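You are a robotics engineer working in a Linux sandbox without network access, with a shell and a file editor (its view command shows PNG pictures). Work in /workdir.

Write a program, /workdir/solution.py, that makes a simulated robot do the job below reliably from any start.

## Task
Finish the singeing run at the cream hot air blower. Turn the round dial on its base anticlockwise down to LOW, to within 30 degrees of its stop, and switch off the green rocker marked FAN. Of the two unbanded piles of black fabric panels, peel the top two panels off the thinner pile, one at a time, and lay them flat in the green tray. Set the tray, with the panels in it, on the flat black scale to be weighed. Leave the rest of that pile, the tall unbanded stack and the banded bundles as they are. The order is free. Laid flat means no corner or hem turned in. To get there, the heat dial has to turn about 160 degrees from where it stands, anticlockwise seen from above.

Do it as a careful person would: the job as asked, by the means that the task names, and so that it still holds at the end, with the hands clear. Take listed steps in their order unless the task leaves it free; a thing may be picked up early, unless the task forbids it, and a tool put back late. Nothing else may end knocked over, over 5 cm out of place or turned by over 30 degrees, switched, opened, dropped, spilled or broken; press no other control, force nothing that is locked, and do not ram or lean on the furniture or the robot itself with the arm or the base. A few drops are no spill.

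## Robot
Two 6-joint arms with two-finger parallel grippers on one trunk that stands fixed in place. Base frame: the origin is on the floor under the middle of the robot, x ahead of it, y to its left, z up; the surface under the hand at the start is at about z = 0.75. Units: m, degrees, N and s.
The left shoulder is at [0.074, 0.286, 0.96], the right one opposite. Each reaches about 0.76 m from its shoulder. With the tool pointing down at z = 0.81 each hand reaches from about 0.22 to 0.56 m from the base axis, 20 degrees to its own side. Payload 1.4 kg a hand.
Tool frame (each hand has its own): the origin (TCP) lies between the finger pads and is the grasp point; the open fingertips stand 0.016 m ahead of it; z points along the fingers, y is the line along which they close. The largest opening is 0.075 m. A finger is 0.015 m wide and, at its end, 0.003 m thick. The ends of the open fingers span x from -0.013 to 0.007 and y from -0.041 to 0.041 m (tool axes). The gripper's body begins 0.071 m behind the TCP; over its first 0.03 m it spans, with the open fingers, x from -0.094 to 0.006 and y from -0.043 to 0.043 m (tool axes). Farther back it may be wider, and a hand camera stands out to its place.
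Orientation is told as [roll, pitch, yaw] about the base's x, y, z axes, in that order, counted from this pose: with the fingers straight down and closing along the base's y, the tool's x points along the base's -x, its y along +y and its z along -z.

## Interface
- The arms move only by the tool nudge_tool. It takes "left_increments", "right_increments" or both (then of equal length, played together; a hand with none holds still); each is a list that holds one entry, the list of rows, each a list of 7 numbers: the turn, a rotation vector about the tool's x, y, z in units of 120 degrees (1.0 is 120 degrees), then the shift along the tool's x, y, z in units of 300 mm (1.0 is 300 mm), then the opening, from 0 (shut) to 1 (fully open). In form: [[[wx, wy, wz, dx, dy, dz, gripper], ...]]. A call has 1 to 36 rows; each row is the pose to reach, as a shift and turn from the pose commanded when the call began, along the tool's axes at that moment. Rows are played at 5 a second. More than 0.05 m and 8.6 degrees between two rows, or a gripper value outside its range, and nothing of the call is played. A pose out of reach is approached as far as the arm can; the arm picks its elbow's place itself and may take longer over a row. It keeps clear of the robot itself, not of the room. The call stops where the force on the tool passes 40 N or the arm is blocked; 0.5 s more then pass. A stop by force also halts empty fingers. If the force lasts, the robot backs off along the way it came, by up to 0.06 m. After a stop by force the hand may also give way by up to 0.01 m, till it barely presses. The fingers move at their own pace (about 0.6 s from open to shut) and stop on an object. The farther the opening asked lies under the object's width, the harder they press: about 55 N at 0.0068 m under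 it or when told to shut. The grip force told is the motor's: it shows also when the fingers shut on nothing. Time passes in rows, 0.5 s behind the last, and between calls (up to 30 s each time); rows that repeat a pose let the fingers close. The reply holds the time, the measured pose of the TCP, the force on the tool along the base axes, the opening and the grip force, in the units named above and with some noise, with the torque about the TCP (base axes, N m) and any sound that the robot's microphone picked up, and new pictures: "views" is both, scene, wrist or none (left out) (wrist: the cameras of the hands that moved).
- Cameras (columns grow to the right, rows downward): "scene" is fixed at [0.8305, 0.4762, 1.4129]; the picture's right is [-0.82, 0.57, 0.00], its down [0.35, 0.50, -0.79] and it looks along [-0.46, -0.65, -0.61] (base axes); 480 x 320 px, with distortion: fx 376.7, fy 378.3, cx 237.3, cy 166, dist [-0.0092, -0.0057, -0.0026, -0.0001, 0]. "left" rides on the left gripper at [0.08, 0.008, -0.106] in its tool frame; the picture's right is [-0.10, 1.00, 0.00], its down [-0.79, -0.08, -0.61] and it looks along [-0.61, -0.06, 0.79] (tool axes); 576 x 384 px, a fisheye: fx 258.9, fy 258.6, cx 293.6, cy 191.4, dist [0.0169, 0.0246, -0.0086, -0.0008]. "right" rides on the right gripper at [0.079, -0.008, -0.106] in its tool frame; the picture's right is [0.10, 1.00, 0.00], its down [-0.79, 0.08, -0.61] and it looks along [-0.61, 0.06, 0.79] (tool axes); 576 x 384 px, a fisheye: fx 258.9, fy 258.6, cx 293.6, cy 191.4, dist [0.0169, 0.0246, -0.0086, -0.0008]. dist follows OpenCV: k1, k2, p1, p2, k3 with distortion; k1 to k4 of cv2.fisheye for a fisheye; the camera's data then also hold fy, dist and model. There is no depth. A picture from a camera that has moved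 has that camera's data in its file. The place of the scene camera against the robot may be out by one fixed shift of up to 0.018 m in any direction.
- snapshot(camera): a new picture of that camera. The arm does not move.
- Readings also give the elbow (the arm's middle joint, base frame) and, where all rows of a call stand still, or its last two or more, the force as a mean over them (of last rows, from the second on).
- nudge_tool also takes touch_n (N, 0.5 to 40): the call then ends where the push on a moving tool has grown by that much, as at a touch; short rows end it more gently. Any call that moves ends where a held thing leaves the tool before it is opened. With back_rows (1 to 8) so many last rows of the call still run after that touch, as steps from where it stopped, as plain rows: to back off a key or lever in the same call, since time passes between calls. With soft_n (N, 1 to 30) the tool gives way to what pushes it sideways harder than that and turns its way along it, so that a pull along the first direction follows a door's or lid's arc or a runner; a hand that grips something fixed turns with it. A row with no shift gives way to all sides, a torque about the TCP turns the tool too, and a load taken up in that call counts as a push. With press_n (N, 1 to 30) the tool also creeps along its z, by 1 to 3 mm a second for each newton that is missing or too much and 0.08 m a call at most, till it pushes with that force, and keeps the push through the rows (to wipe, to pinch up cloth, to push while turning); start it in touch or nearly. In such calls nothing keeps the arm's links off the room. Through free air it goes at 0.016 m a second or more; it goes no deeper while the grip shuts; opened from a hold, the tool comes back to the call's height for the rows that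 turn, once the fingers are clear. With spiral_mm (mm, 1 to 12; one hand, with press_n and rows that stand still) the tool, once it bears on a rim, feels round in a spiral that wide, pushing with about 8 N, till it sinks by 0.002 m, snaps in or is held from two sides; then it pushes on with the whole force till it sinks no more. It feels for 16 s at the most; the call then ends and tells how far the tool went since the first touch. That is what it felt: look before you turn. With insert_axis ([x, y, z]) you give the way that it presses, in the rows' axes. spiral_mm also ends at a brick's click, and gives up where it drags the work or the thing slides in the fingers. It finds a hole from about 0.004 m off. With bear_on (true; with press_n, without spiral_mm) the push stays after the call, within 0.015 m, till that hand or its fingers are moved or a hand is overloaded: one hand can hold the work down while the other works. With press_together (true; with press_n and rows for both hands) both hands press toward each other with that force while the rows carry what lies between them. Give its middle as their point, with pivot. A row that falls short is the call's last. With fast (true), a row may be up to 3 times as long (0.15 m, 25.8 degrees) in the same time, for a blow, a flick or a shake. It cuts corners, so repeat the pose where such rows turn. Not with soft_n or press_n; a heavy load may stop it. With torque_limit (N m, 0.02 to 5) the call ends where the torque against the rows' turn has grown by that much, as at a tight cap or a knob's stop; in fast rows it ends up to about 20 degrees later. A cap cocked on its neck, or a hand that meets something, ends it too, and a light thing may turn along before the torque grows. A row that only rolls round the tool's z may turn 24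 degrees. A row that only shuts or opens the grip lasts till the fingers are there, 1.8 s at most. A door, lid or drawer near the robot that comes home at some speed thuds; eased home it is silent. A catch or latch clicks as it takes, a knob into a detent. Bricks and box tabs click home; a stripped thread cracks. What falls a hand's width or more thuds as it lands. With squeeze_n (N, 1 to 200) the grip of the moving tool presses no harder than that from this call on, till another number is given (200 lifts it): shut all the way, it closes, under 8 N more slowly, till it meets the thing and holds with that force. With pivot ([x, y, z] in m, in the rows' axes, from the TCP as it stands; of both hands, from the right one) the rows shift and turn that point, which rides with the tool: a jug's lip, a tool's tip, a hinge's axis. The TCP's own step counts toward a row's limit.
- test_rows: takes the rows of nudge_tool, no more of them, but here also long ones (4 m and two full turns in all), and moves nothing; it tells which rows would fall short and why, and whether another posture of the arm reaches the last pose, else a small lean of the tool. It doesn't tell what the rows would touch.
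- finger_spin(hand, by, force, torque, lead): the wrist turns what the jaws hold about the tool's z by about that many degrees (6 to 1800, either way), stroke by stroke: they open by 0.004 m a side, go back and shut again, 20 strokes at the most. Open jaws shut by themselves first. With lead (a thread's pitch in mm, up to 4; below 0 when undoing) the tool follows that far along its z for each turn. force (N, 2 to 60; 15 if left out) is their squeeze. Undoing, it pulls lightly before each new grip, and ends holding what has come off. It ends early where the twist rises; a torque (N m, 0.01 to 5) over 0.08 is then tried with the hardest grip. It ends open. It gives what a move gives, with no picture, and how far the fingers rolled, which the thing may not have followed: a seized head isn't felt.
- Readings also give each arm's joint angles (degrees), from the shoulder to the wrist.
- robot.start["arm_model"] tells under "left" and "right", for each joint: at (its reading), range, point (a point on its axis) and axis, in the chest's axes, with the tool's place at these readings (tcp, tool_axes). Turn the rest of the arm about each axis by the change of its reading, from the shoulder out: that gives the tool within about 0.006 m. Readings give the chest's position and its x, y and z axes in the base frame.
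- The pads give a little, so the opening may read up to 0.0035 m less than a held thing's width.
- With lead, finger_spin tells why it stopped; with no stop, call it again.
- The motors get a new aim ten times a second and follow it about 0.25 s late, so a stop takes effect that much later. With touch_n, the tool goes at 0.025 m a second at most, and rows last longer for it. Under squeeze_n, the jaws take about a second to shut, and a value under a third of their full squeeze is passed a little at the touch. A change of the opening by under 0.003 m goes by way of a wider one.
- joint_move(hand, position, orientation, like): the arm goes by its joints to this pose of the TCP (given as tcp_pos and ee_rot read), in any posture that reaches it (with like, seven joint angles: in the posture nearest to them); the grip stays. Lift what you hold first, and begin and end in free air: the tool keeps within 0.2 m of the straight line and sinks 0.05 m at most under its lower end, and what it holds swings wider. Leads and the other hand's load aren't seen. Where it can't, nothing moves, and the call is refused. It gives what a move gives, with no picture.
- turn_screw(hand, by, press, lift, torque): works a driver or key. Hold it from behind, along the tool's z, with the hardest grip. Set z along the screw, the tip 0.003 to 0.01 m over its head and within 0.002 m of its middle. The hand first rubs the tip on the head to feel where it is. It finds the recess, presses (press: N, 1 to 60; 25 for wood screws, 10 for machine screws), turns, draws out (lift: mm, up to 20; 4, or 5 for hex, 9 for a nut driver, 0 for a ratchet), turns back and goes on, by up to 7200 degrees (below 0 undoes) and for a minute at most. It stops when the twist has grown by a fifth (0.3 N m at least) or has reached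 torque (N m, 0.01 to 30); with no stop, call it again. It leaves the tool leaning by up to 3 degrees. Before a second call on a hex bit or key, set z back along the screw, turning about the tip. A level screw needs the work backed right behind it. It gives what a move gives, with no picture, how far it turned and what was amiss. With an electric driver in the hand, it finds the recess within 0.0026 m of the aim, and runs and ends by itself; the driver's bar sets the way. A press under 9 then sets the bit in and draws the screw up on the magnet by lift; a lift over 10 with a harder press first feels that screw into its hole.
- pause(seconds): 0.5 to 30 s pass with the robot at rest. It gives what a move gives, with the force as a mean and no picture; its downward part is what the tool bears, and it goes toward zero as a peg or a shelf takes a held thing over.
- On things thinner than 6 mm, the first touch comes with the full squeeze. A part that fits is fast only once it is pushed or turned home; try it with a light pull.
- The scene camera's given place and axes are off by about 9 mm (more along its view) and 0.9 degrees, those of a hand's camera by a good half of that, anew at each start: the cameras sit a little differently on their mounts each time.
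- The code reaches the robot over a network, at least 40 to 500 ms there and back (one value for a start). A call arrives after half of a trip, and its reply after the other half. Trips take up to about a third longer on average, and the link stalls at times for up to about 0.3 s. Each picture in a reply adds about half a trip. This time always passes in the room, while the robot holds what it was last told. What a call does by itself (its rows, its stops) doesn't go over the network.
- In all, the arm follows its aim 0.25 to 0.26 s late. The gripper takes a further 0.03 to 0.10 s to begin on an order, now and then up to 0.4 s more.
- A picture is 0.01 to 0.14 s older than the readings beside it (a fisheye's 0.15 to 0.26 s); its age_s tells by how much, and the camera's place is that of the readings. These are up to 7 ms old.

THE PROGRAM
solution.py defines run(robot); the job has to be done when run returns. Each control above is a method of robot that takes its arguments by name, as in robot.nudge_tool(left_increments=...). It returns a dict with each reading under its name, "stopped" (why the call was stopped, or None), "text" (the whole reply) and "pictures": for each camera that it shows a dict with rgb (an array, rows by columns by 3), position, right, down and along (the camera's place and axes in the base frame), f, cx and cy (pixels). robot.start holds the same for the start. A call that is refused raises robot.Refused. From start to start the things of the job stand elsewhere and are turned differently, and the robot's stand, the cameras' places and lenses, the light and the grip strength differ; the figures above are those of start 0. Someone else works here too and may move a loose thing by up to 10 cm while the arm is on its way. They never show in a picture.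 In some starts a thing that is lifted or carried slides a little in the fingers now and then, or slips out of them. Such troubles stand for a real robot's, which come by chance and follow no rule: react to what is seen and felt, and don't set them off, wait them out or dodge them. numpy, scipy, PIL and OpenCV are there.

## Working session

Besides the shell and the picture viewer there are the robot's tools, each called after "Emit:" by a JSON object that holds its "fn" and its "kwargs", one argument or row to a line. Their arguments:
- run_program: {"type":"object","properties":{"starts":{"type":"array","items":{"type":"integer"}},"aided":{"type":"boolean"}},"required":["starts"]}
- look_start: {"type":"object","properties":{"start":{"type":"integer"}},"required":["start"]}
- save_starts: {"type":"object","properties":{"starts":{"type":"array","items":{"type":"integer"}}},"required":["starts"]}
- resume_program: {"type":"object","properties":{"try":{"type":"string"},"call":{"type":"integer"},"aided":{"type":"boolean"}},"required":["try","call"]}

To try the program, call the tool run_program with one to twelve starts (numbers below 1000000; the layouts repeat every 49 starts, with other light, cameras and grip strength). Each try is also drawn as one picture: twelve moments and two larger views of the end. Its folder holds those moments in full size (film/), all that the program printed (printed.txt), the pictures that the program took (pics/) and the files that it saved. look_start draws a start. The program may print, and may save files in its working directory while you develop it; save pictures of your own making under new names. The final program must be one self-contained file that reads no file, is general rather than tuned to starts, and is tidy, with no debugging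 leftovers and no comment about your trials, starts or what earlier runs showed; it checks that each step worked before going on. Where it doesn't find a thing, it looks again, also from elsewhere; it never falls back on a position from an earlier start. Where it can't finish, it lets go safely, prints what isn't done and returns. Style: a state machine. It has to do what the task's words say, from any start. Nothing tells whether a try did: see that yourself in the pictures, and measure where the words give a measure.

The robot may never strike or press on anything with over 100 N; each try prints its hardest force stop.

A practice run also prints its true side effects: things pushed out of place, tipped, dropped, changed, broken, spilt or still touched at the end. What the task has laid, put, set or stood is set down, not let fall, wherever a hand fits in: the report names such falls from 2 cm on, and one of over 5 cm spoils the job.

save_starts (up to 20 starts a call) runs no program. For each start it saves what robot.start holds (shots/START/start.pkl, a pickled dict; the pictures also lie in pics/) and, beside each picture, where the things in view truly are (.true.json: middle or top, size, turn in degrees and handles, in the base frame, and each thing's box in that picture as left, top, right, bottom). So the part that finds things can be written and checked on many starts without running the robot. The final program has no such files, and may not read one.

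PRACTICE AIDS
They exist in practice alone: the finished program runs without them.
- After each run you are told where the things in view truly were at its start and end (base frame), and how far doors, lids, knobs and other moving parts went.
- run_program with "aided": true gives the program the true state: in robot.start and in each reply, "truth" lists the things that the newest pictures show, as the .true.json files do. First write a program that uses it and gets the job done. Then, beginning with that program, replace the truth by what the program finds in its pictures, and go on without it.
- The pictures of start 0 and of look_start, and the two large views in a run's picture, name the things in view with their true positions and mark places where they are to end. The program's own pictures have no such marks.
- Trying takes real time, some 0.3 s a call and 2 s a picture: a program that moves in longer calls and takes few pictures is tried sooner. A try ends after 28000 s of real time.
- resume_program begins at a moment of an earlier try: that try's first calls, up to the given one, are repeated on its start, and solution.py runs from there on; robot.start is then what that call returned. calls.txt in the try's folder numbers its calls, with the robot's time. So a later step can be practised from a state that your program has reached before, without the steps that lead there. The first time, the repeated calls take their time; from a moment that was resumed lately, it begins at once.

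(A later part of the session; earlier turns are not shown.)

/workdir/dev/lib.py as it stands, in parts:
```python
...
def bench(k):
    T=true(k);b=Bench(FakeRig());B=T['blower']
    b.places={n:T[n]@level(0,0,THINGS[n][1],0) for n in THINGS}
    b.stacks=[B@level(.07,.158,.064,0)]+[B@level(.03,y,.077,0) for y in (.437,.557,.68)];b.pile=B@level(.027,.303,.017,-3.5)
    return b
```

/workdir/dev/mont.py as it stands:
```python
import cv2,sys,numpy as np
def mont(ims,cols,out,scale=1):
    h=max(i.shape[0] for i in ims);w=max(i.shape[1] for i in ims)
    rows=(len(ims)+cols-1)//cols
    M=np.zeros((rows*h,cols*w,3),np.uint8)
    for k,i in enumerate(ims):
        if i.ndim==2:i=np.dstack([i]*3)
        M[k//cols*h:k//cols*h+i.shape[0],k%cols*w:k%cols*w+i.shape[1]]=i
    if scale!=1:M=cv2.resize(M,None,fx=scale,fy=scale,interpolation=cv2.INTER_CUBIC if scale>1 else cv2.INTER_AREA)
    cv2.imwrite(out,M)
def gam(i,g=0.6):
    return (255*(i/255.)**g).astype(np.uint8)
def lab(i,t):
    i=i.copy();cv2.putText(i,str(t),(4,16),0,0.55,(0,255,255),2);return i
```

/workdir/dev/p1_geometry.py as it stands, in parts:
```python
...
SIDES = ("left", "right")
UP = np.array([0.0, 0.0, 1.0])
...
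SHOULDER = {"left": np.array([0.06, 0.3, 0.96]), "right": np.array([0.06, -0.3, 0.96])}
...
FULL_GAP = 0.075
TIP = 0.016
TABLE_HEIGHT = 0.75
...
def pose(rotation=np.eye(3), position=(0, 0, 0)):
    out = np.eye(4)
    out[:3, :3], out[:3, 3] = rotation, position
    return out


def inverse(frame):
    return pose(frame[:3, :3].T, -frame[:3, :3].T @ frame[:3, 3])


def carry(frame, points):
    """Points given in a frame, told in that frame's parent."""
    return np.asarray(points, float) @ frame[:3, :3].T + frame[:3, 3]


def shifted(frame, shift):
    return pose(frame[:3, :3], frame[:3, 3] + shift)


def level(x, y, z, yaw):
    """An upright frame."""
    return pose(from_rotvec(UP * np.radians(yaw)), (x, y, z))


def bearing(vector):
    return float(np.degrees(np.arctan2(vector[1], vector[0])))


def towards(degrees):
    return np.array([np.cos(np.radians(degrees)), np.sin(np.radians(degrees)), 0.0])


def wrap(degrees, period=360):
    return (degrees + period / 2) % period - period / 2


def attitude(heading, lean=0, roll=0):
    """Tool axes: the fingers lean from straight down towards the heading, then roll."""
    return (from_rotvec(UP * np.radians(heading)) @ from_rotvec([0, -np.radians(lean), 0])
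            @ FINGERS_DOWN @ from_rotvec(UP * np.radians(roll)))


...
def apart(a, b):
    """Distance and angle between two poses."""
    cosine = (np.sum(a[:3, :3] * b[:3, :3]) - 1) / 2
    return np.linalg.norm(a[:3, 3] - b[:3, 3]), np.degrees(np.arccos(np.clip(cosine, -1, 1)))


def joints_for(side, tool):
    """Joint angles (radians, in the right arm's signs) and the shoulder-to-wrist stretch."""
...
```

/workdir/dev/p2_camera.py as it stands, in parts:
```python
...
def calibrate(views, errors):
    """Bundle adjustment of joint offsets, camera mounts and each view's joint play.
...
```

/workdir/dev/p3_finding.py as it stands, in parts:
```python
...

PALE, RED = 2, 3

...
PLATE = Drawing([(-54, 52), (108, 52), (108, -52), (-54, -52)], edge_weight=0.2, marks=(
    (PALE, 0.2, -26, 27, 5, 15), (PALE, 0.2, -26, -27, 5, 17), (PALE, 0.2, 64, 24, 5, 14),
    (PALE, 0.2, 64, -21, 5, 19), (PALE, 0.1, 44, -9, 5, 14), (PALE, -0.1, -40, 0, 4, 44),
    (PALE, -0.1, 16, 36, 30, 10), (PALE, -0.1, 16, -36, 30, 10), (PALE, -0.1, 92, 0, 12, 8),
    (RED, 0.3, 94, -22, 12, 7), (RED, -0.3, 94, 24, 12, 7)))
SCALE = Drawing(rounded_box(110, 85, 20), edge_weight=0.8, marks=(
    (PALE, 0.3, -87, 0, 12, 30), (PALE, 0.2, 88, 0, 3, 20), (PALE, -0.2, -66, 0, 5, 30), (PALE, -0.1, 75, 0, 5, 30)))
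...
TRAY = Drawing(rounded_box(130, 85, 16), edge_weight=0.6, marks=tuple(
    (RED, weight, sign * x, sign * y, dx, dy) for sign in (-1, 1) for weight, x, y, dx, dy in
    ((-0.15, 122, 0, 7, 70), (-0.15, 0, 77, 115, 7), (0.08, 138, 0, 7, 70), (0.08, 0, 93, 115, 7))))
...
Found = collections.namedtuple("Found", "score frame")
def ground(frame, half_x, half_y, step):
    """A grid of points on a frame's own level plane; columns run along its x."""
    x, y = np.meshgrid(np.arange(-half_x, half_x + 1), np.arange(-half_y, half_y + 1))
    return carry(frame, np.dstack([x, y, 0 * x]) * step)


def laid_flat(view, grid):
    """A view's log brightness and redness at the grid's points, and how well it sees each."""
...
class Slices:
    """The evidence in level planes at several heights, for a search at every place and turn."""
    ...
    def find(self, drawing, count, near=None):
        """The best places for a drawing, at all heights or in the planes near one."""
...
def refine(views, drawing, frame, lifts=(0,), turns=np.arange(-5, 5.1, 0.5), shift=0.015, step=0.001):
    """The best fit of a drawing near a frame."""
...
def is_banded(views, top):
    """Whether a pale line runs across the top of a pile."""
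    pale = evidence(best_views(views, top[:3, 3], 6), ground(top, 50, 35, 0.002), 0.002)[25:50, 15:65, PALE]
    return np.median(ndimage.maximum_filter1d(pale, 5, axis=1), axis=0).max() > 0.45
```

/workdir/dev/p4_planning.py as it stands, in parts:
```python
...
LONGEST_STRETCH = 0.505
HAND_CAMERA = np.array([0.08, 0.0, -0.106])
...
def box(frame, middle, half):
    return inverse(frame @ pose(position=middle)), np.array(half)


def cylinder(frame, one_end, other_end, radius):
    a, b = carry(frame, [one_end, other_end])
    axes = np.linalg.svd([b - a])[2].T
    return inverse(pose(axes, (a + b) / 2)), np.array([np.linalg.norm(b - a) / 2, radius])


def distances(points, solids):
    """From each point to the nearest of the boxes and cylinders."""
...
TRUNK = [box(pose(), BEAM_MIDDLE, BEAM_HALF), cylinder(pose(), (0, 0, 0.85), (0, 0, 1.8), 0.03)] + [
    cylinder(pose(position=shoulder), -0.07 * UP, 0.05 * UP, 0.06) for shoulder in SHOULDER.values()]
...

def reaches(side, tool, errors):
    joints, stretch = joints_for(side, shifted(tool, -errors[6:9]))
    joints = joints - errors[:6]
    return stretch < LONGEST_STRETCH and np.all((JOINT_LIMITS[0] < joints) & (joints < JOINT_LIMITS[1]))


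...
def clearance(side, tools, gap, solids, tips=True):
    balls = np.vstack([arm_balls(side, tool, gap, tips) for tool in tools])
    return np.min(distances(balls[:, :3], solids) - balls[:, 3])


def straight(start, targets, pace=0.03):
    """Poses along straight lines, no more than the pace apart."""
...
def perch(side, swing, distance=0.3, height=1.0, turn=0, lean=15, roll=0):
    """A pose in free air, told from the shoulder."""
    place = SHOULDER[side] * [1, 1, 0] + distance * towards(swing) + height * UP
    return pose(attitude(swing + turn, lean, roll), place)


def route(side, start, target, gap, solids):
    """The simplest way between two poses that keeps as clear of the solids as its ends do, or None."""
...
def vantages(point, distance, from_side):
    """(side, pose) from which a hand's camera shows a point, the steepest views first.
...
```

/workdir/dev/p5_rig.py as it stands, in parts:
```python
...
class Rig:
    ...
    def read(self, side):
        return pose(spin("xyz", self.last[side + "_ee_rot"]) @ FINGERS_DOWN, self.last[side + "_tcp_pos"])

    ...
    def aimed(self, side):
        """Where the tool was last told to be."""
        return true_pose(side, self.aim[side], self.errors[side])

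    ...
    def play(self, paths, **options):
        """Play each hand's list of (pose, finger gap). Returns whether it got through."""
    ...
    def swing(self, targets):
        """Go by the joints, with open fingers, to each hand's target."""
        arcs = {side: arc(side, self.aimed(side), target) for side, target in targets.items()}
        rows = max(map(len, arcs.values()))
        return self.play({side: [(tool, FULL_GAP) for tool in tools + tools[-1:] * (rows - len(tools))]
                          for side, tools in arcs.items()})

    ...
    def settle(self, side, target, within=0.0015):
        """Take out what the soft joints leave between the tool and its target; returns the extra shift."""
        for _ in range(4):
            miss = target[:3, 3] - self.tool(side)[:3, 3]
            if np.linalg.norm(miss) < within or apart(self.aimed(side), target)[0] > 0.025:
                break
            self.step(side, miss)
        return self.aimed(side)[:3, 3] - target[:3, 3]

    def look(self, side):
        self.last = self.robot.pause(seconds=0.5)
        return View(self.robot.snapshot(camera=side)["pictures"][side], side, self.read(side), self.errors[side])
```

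```bash
cd /workdir/dev; sed -i 's/axis=0).max() > 0.45/axis=0).max() > 0.55/' p3_finding.py
python3 - <<'E'
s=open('p5_rig.py').read()
s=s.replace("for _ in range(4):\n            miss","for _ in range(7):\n            miss")
open('p5_rig.py','w').write(s)
E
cat > p7_bench.py <<'E'


# ----------------------------------------------------------------------------
# The workbench: what is known of it, and moving about and looking on it
# ----------------------------------------------------------------------------

# The calibration sweep, high above the table: (swing, distance, height, turn, lean, roll).
SWEEP = ((-35, 0.30, 1.08, 0, 18, 0), (-28, 0.42, 1.12, 35, 38, -40), (-18, 0.25, 1.10, -40, 30, 20),
         (-10, 0.42, 1.08, 0, 24, 60), (0, 0.30, 1.14, 0, 45, 0), (10, 0.42, 1.08, 0, 24, -60),
         (18, 0.25, 1.10, 40, 30, -20), (28, 0.42, 1.12, -35, 38, 40), (35, 0.30, 1.08, 0, 18, 0))
# Further views, straight down and out to the sides; the right arm takes their mirror image.
WIDER_SWEEP = ((-30, 0.36, 1.08, 0, 3, 0), (0, 0.36, 1.08, 0, 3, 0), (35, 0.34, 1.08, 0, 3, 0),
               (60, 0.33, 1.08, 0, 3, 60), (80, 0.33, 1.08, 0, 3, -60), (100, 0.33, 1.08, 0, 3, 60))
PARKED = {"left": perch("left", 45, 0.26, 1.08, lean=20), "right": perch("right", -45, 0.26, 1.08, lean=20)}

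# Each thing's drawing, the height of that face above what it stands on, and the least score that counts.
THINGS = {"blower": (PLATE, 0.035, 0.75), "scale": (SCALE, 0.018, 0.66), "tray": (TRAY, 0.07, 0.7),
          "pile": (QUARTER_CUT, 0.017, 0.44)}
TRAY_DEPTH = 0.066


class Stuck(Exception):
    """A step cannot go on as things stand."""


class Bench:
    def __init__(self, rig):
        self.rig = rig
        self.views = []
        self.places = {}
        self.stacks = []

    def solids(self, without=None):
        shapes = {"blower": blower_solids, "tray": tray_solids,
                  "dial": lambda top: [cylinder(top, -0.02 * UP, 0 * UP, 0.015)],
                  "pile": stack_solids,
                  "scale": lambda top: [box(top, (0, 0, -0.009), (0.11, 0.085, 0.009))]}
        return (TRUNK + [box(pose(), (0, 0, TABLE_HEIGHT - 0.1), (2, 2, 0.1))]
                + [solid for top in self.stacks for solid in stack_solids(top)]
                + [solid for name, top in self.places.items() if name != without for solid in shapes[name](top)])

    def reaches(self, side, tools):
        return all(reaches(side, tool, self.rig.errors[side]) for tool in tools)

    def room(self, side, tools, gap, tips=True, without=None):
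        """How far an arm keeps from everything in these poses; -1 if it does not reach them all."""
        return clearance(side, tools, gap, self.solids(without), tips) if self.reaches(side, tools) else -1

    def go(self, side, target, gap):
        """Take a hand to a pose in free air, with the other one out of its way."""
        self.park(SIDES[side == "left"])
        self._travel(side, target, gap)

    def park(self, side):
        if apart(self.rig.aimed(side), PARKED[side])[0] > 0.04:
            self._travel(side, PARKED[side], self.rig.opening[side])

    def _travel(self, side, target, gap):
        narrow = min(gap, self.rig.opening[side])
        tools = route(side, self.rig.aimed(side), target, narrow, self.solids())
        if tools is None or not self.rig.play({side: [(tool, narrow) for tool in tools] + [(target, gap)]}):
            raise Stuck(f"the {side} hand did not get through")

    def _sweep(self, rows, mirrored):
        for swing, *rest in rows:
            if not self.rig.swing({"left": perch("left", swing, *rest),
                                   "right": perch("right", -swing if mirrored else swing, *rest)}):
                raise Stuck("the hands could not look round")
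            self.views += [self.rig.look(side) for side in SIDES]

    def survey(self):
        """Look round from high up and calibrate both arms by the pictures; the second time, look wider."""
        for side in SIDES:
            start = self.rig.aimed(side)[:3, 3]
            out = (start - SHOULDER[side]) * [1, 1, 0]
            if start[2] < 0.97:
                self.rig.step(side, max(0, 0.25 / np.linalg.norm(out) - 1) * out + 0.03 * UP)
                self.rig.step(side, (0.97 - start[2]) * UP)
        if len(self.views) < 2 * len(SWEEP):
            self._sweep(SWEEP, mirrored=False)
        else:
            self._sweep(WIDER_SWEEP, mirrored=True)
        agreeing, cloud = calibrate(self.views, self.rig.errors)
        if min(agreeing.values()) < 250 or len(cloud) < 80:
            raise Stuck("the pictures do not tell where the hands are")

    def take_stock(self):
        """Find the things of the job, and the piles around them, in the survey's pictures."""
        slices = Slices(self.views, TABLE_HEIGHT + np.arange(0.007, 0.08, 0.01))
        piles = [refine(self.views, cut, found.frame, LIFTS, range(-4, 5, 2), step=0.002)
                 for cut, count in ((QUARTER_CUT, 6), (COLLAR_CUT, 1)) for found in slices.find(cut, count)]
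        piles = [found.frame for found in piles if found.score > THINGS["pile"][2]]
        loose = [top for top in piles if top[2, 3] < TABLE_HEIGHT + 0.04 and not is_banded(self.views, top)]
        if loose:
            self.places["pile"] = loose[0]
        self.stacks = [top for top in piles if top is not self.places.get("pile")]
        for name in ("blower", "scale", "tray"):
            drawing, height, least = THINGS[name]
            found = refine(self.views, drawing, slices.find(drawing, 1, TABLE_HEIGHT + height)[0].frame, LIFTS)
            if found.score > least:
                self.places[name] = found.frame

    def look_at(self, point, distance, from_side=None):
        for side, tool in vantages(point, distance, from_side):
            sight_line = np.linspace(carry(tool, HAND_CAMERA), point, 12)[:-3]
            if self.room(side, [tool], FULL_GAP) > 0.025 and distances(sight_line, self.solids()).min() > 0.015:
                self.go(side, tool, FULL_GAP)
                return self.rig.look(side)
        raise Stuck("no hand can look there")

    def place(self, name):
        if name not in self.places:
            raise Stuck(f"the {name} was not found")
        return self.places[name]

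    def track(self, name, views):
        """Bring a thing's place up to date from new pictures. Returns whether they show it."""
        drawing, _, least = THINGS[name]
        last = self.place(name)
        guesses = Slices(views, [last[2, 3]], last[:3, 3], (0.15 + drawing.radius,) * 2).find(drawing, 1)
        found = max((refine(views, drawing, frame) for frame in (last, guesses[0].frame)), key=lambda fit: fit.score)
        if found.score < least or name == "pile" and is_banded(views, found.frame):
            return False
        self.places[name] = found.frame
        return True

    def inspect(self, name, distance, middle=(0, 0, 0)):
        """Look at a thing afresh, from more sides if need be. Returns the views."""
        views = []
        for from_side, farther in ((None, 0), (100, 0.06), (-100, 0.06), (180, 0.12)):
            views.append(self.look_at(carry(self.place(name), middle), distance + farther, from_side))
            if self.track(name, views):
                return views
        raise Stuck(f"the {name} is not where it was")
E
cat >> p3_finding.py <<'E'


def panels_in_tray(views, floor):
    """Fit up to two flat panels to what is not green on the tray's floor.

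    Returns their frames, and the part of a panel's area by which the fit and the picture disagree.
    """
    step = 0.002
    grid = ground(floor, 60, 38, step)
    _, redness, sight = np.array([laid_flat(view, grid) for view in views]).transpose(1, 0, 2, 3)
    seen = sight.sum(axis=0) > 0
    redness = np.max(np.where(sight > 0, redness, -9), axis=0)
    dark = seen & (redness > 0.45 * np.percentile(redness[seen], 10))
    area = cv2.contourArea(np.float32(QUARTER_CUT.outline[:, :2] / step))
    frames, covered = [], np.zeros_like(dark)
    while len(frames) < 2 and np.sum(dark & ~covered) > 0.12 * area:
        gain = np.float32(dark & ~covered) - 2 * np.float32(seen & ~dark)
        fits = []
        for yaw in range(0, 360, 2):
            shape = filled(carry(level(0, 0, 0, yaw), QUARTER_CUT.outline) / step + 52, (105, 105))
            _, score, _, cell = cv2.minMaxLoc(cv2.filter2D(gain, -1, np.float32(shape), borderType=cv2.BORDER_CONSTANT))
            fits.append(Found(score, level(*(np.array(cell) - (60, 38)) * step, 0, yaw)))
        best = max(fits, key=lambda fit: fit.score).frame
        covered |= filled(carry(best, QUARTER_CUT.outline) / step + (60, 38, 0), dark.shape)
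        frames.append(floor @ best)
    return frames, ndimage.binary_opening(seen & (dark != covered), np.ones((3, 3))).sum() / area


def filled(outline, shape):
    return cv2.fillPoly(np.zeros(shape, np.uint8), [np.int32(outline[:, :2] * 16)], 1, shift=4) > 0
E
sed -i 's/^PALE, RED = 2, 3/PALE, RED = 2, 3\nLIFTS = np.linspace(-0.006, 0.006, 7)/' p3_finding.py
python3 - <<'E'
s=open('p4_planning.py').read()
s=s.replace("def reaches(",'''def stack_solids(top):
    return [box(top, (0, -0.005, -0.05), (0.088, 0.056, 0.05))]


def reaches(''')
open('p4_planning.py','w').write(s)
E
cat > p8_grasps.py <<'E'


# ----------------------------------------------------------------------------
# Choosing a hand and its poses for each piece of work
# ----------------------------------------------------------------------------

FINGERTIPS = np.array([0.0, 0.0, TIP])
PADS = np.array([-0.002, 0.0, 0.007])
PINCH_GAP, TRAY_GAP, DIAL_GAP = 0.056, 0.04, 0.05
CARRY_HEIGHT = 0.17
TRAY_LIFT = 0.016
DIAL_STROKE = 34


def placing(part, point, *angles):
    """The tool's pose that puts a part of the hand at a point; angles as for attitude."""
    axes = attitude(*angles)
    return pose(axes, point - axes @ part)


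def raised(side, tool, height):
    """Above a pose, and drawn in towards the shoulder as far as the arm's reach asks."""
    tool = shifted(tool, height * UP)
    while joints_for(side, tool)[1] > LONGEST_STRETCH - 0.012:
        tool = shifted(tool, -0.005 * towards(bearing(tool[:3, 3] - SHOULDER[side])))
    return tool


def lay_pose(bench, side, panel, pinch, along):
    """The pose in which a hand that pinched a panel so lets it go lengthwise in the tray, or None."""
    floor = bench.place("tray") @ level(0, 0, -TRAY_DEPTH + 0.006, 0)
    spot = carry(inverse(panel) @ pinch, FINGERTIPS) * [1, 1, 0]
    skew, held = bearing(pinch[:3, 1]) - bearing(panel[:3, 1]), np.degrees(np.arccos(-pinch[2, 2]))
    for lean in sorted(range(-10, 41, 5), key=lambda lean: abs(lean - min(held, 20))):
        beds = [floor @ level(0, 0, 0, flip) @ level(along, 0.008, 0, 10) for flip in (0, 180)]
        tools = [placing(FINGERTIPS, carry(bed, spot), bearing(bed[:3, 0]) + skew, lean) for bed in beds]
        for tool in sorted(tools, key=lambda tool: abs(joints_for(side, tool)[0][5])):
            if bench.room(side, [tool, shifted(tool, 0.04 * UP), shifted(tool, CARRY_HEIGHT * UP)],
                          0.045, tips=False) > 0.008:
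                return tool
    return None


def plan_pinch(bench, panel, along, depth):
    """A hand, and its pose with the open fingertips across a panel, as upright as it can be."""
    spot = carry(panel, (along, 0.006, 0))
    options = itertools.product(SIDES, range(5, 50, 3), range(-180, 180, 10))
    for side, lean, skew in sorted(options, key=lambda option: option[1] + 0.5 * abs(wrap(option[2], 180))):
        tool = placing(FINGERTIPS, spot, bearing(panel[:3, 0]) + skew, lean)
        if (abs(wrap(skew, 180)) <= 40 and bench.reaches(side, [shifted(tool, -depth * UP)])
                and bench.room(side, [tool, shifted(tool, 0.02 * UP)], PINCH_GAP, tips=False) > 0.008
                and lay_pose(bench, side, panel, tool, 0) is not None):
            return side, tool
    raise Stuck("no hand can take the panel to the tray")


def tray_ways(start, scale):
    """Ways, as lists of frames of the rim, on which the tray may be carried to above the scale's pan."""
    height = scale[2, 3] + THINGS["tray"][1] + TRAY_LIFT
    first = level(*start[:2, 3], height, bearing(start[:3, 0]))
    x, y, _ = carry(inverse(scale), start[:3, 3])
    turned = bearing(start[:3, 0]) - bearing(scale[:3, 0])
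    for yaw in sorted((-90, 90), key=lambda yaw: abs(wrap(yaw - turned))):
        def over(x, y, yaw=yaw):
            return scale @ level(x, y, height - scale[2, 3], yaw)
        if abs(wrap(yaw - turned)) < 120:
            for vias in ([over(PAN, 0.85 * y)], [over(x, y)], [over(-0.04, y, turned), over(-0.04, y)]):
                yield [first] + straight(first, vias + [over(PAN, 0)], 0.012)


PAN = 0.026
TRAY_SHELL = np.array([point - depth * UP for point in TRAY.rim[::15] for depth in (0, 0.035, 0.07)])


def plan_carry(bench):
    """A hand, its hold on a wall (in the rim's frame), and the tray's way to the scale."""
    start, solids = bench.place("tray"), bench.solids(without="tray")

    def spare(way):
        return min(0.012, distances(np.vstack([carry(rim, TRAY_SHELL) for rim in way[2:]]), solids).min())

    walls = [(0, 0.0835 * sign, 0) for sign in (-1, 1)] + [(0.1285 * sign, 0, 90) for sign in (-1, 1)]
    holds = sorted(itertools.product(walls, (0, 180), range(-20, 41, 5), SIDES),
                   key=lambda hold: abs(hold[2] - 4) + hold[0][2] / 6)
    for way in sorted(tray_ways(start, bench.place("scale")), key=spare, reverse=True):
        rims = [shifted(start, 0.07 * UP), start, *way[::4], shifted(way[-1], -TRAY_LIFT * UP),
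                shifted(way[-1], 0.055 * UP)]
        for (x, y, heading), flip, lean, side in holds:
            hold = pose(attitude(heading + flip, lean), (x, y, -0.026))
            tools = [rim @ hold for rim in rims]
            if bench.room(side, tools, TRAY_GAP, without="tray") > 0.012 and bench.room(side, tools[:2], TRAY_GAP) > 0.008:
                return side, hold, way
    raise Stuck("no hand can carry the tray to the scale")


def plan_stroke(bench):
    """A hand, and its poses through one anticlockwise stroke on the dial, with the most room."""
    knob, yaw = carry(bench.place("dial"), -0.009 * UP), bearing(bench.place("blower")[:3, 0])
    options = []
    for side, lean, first in itertools.product(SIDES, range(30, 46, 5), range(-60, 0, 4)):
        tools = [placing(PADS, knob, yaw + first + turn, lean) for turn in np.linspace(0, DIAL_STROKE, 9)]
        checked = [backed(tool, by) for tool in tools[::4] for by in (0, 0.03)]
        options.append((bench.room(side, checked, DIAL_GAP, tips=False, without="dial"), side, tools))
    room, side, tools = max(options, key=lambda option: option[0])
    if room < 0.005:
        raise Stuck("no hand has room at the dial")
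    return side, tools


def backed(tool, by):
    return shifted(tool, -by * tool[:3, 2])


def plan_press(bench, spot):
    """A hand, and its pose with the shut fingertips on a spot of the control plate, with the most room."""
    yaw = bearing(bench.place("blower")[:3, 0])
    options = []
    for side, turn, lean, roll in itertools.product(SIDES, range(-50, 1, 5), range(35, 61, 5), range(-90, 91, 15)):
        tool = placing(FINGERTIPS, spot, yaw + turn, lean, roll)
        options.append((bench.room(side, [tool, shifted(tool, 0.015 * UP)], 0, tips=False), side, tool))
    room, side, tool = max(options, key=lambda option: option[0])
    if room < 0.005:
        raise Stuck("no hand has room at the rocker")
    return side, tool
E
sed -i "s/b.places={n:T\[n\]@level(0,0,THINGS\[n\]\[1\],0) for n in THINGS}/T['pile']=B@level(.027,.303,0,-3.5);b.places={n:T[n]@level(0,0,THINGS[n][1],0) for n in THINGS}/" lib.py
cat > t11.py <<'E'
from lib import *
def desc(T):return '%4.0f/%3.0f'%(wrap(bearing(T[:3,1])-90),np.degrees(np.arcsin(-T[2,0])))
for k in range(49):
    b=bench(k);o=f'{k:2}';t=time.time()
    try:s,T=plan_pinch(b,b.places['pile'],-.01,.03);o+=f' pinch {s[0]} {desc(T)} lay '+' '.join('None' if (L:=lay_pose(b,s,b.places["pile"],T,a)) is None else desc(L) for a in (-.015,.015))
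    except Stuck as e:o+=' '+str(e)
    try:
        s,h,way=plan_carry(b);o+=f' tray {s[0]} {h[:2,3].round(2)} {desc(way[0]@h)} n{len(way)} {distances(np.vstack([carry(r,TRAY_SHELL) for r in way]),b.solids("tray")).min():.3f}';b.places['tray']=shifted(way[-1],-TRAY_LIFT*UP)
    except Stuck as e:o+=' '+str(e)
    if k in(0,1,2,6,15,22,30):
        P=b.places['blower'];b.places['dial']=P@level(0,0,.02,0);s,T=plan_stroke(b);o+=f' dial {s[0]} {desc(T[0])} {b.room(s,T,DIAL_GAP,False,"dial"):.3f}'
        s,T=plan_press(b,carry(P,(.085,.024,.008)));o+=f' fan {b.room(s,[T],0,False):.3f} {time.time()-t:.1f}s'
    print(o)
E
python3 t11.py
```

```text
 0 pinch r    6/ 47 lay   16/ 20   16/ 20 tray r [0.   0.08]   -4/ 25 n57 0.016 dial r  -48/ 45 0.022 fan 0.022 1.0s
 1 pinch l   -4/ 35 lay -108/ 30 None tray l [0.   0.08] -118/  5 n27 0.016 dial r  -48/ 45 0.022 fan 0.022 0.7s
 2 pinch l   -4/ 29 lay  -75/ 20  -75/ 20 tray l [ 0.   -0.08]  -85/  5 n28 0.016 dial r  -48/ 45 0.022 fan 0.022 1.0s
 3 pinch l   -4/ 29 lay  -87/ 35 None tray l [ 0.   -0.08]  -97/ 20 n31 0.016
 4 pinch l   -4/ 23 lay -105/ 20 -105/ 20 tray l [ 0.   -0.08] -115/  5 n26 0.016
 5 no hand can take the panel to the tray tray l [0.   0.08]  -91/  5 n22 0.016
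 6 pinch l   -4/ 17 lay  -82/ 15  -82/ 15 tray l [ 0.   -0.08]  -92/  5 n33 0.016 dial r  -56/ 45 0.025 fan 0.022 0.8s
 7 pinch l   -4/ 23 lay  -84/ 30 None tray l [0.   0.08]  -94/ 20 n36 0.016
 8 pinch l   -4/ 17 lay    7/ 15    7/ 15 tray l [ 0.   -0.08]   -3/  5 n35 0.016
 9 pinch l   -4/ 23 lay -105/ 30 None tray l [ 0.   -0.08] -115/  5 n32 0.016
10 pinch l   -4/ 23 lay  -88/ 30 None tray l [0.   0.08]  -98/ 10 n31 0.016
11 pinch l   -4/ 29 lay  -86/ 25 None tray l [ 0.   -0.08]  -96/  5 n26 0.016
12 pinch l   -4/ 23 lay  -94/ 20  -94/ 20 tray l [0.   0.08] -104/  5 n27 0.016
13 pinch l   -4/ 20 lay   13/ 20   13/ 20 tray l [0.13 0.  ]  -87/ 15 n39 0.016
14 pinch r   -4/ 38 lay   96/ 20   96/ 20 tray r [ 0.   -0.08]   86/ 20 n36 0.016
15 pinch r  -48/  5 lay  -16/  5  -16/  5 tray r [0.   0.08]  -26/  5 n32 0.009 dial r  -93/ 45 0.022 fan 0.022 1.1s
16 pinch l   -4/ 20 lay -108/ 25 None tray l [0.   0.08] -118/  5 n33 0.016
17 pinch l   -4/ 17 lay  -70/ 15  -70/ 15 tray l [0.   0.08]  -80/  5 n30 0.016
18 pinch l   -4/ 23 lay  -59/ 25 None tray l [0.   0.08]  -69/ 20 n33 0.016
19 no hand can take the panel to the tray tray l [-0.13  0.  ]   -3/ 25 n37 0.016
20 pinch l   -4/ 29 lay  -90/ 30 None tray l [0.   0.08] -100/ 10 n28 0.016
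21 pinch l   -4/ 23 lay  -85/ 35 None tray l [0.   0.08]  -95/ 20 n36 0.016
22 pinch l  -14/ 29 lay    2/ 20    2/ 20 tray l [-0.13  0.  ]  -88/ 15 n36 0.016 dial r  -48/ 45 0.022 fan 0.022 0.7s
23 pinch l   -4/ 23 lay  -74/ 20  -74/ 20 tray l [ 0.   -0.08]  -84/  5 n26 0.016
24 pinch l  -14/ 29 lay  -95/ 20  -95/ 20 tray l [0.   0.08]  -95/  5 n26 0.016
25 pinch l   -4/ 23 lay -100/ 35 None tray l [ 0.   -0.08] -110/  5 n33 0.016
26 pinch l   -4/ 29 lay  -50/ 20 None tray l [0.   0.08]  -60/ 15 n29 0.016
27 pinch l   -4/ 35 lay  -78/ 30 None tray l [ 0.   -0.08]  -88/ 15 n33 0.016
28 pinch l   -4/ 35 lay  -78/ 35 None tray l [ 0.   -0.08]  -88/ 20 n32 0.016
29 pinch l   -4/ 20 lay  -89/ 20 None tray l [ 0.   -0.08]  -99/  5 n33 0.016
30 pinch l   42/  5 lay  -14/  5  -14/  5 tray l [0.13 0.  ]   66/  5 n31 -0.011 dial l  -15/ 45 0.026 fan 0.026 1.0s
31 pinch l   -4/ 20 lay  -86/ 20  -86/ 20 tray l [ 0.   -0.08]  -96/  5 n22 0.016
32 pinch r    6/ 47 lay  -56/ 20  -56/ 20 tray r [0.   0.08]  104/ 25 n37 0.016
33 pinch l   -4/ 20 lay  -94/ 30 None tray l [ 0.   -0.08] -104/ 10 n38 0.016
34 pinch l  -14/ 29 lay    9/ 20    9/ 20 tray r [0.   0.08]    9/ 20 n35 0.016
35 pinch l   -4/ 23 lay  -67/ 30 None tray l [0.13 0.  ]   13/  5 n34 0.016
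36 pinch l   -4/ 23 lay  -81/ 20  -81/ 20 tray l [0.   0.08]  -91/  5 n28 0.016
37 pinch l   -4/ 23 lay  -87/ 30 None tray l [ 0.   -0.08]  -97/ 15 n37 0.016
38 pinch l   -4/ 20 lay  -67/ 20  -67/ 20 tray l [ 0.   -0.08]  -77/  5 n25 0.016
39 no hand can take the panel to the tray tray l [ 0.   -0.08] -103/  5 n24 0.016
40 pinch l   -4/ 29 lay -104/ 35 None tray l [ 0.   -0.08] -114/  5 n29 0.016
41 pinch l   -4/ 23 lay  -86/ 25 None tray l [0.   0.08]  -96/  5 n33 0.016
42 pinch l   -4/ 35 lay    6/ 20    6/ 20 tray l [ 0.   -0.08]   -4/ 30 n36 0.016
43 pinch l   -4/ 17 lay  -78/ 15  -78/ 15 tray l [ 0.   -0.08]  -88/  5 n23 0.016
44 pinch l   -4/ 23 lay  -82/ 25 None tray l [0.   0.08]  -92/  5 n29 0.016
45 pinch l   -4/ 23 lay  -89/ 20  -89/ 20 tray l [0.   0.08]  -99/  5 n26 0.016
46 pinch l   -4/ 20 lay  -58/ 20 None tray l [ 0.   -0.08]  -68/ 15 n35 0.016
47 pinch l   -4/ 20 lay  -79/ 20  -79/ 20 tray l [0.   0.08]  -89/  5 n24 0.016
48 pinch l   -4/ 23 lay  -91/ 20 None tray l [0.   0.08] -101/  5 n29 0.016
```

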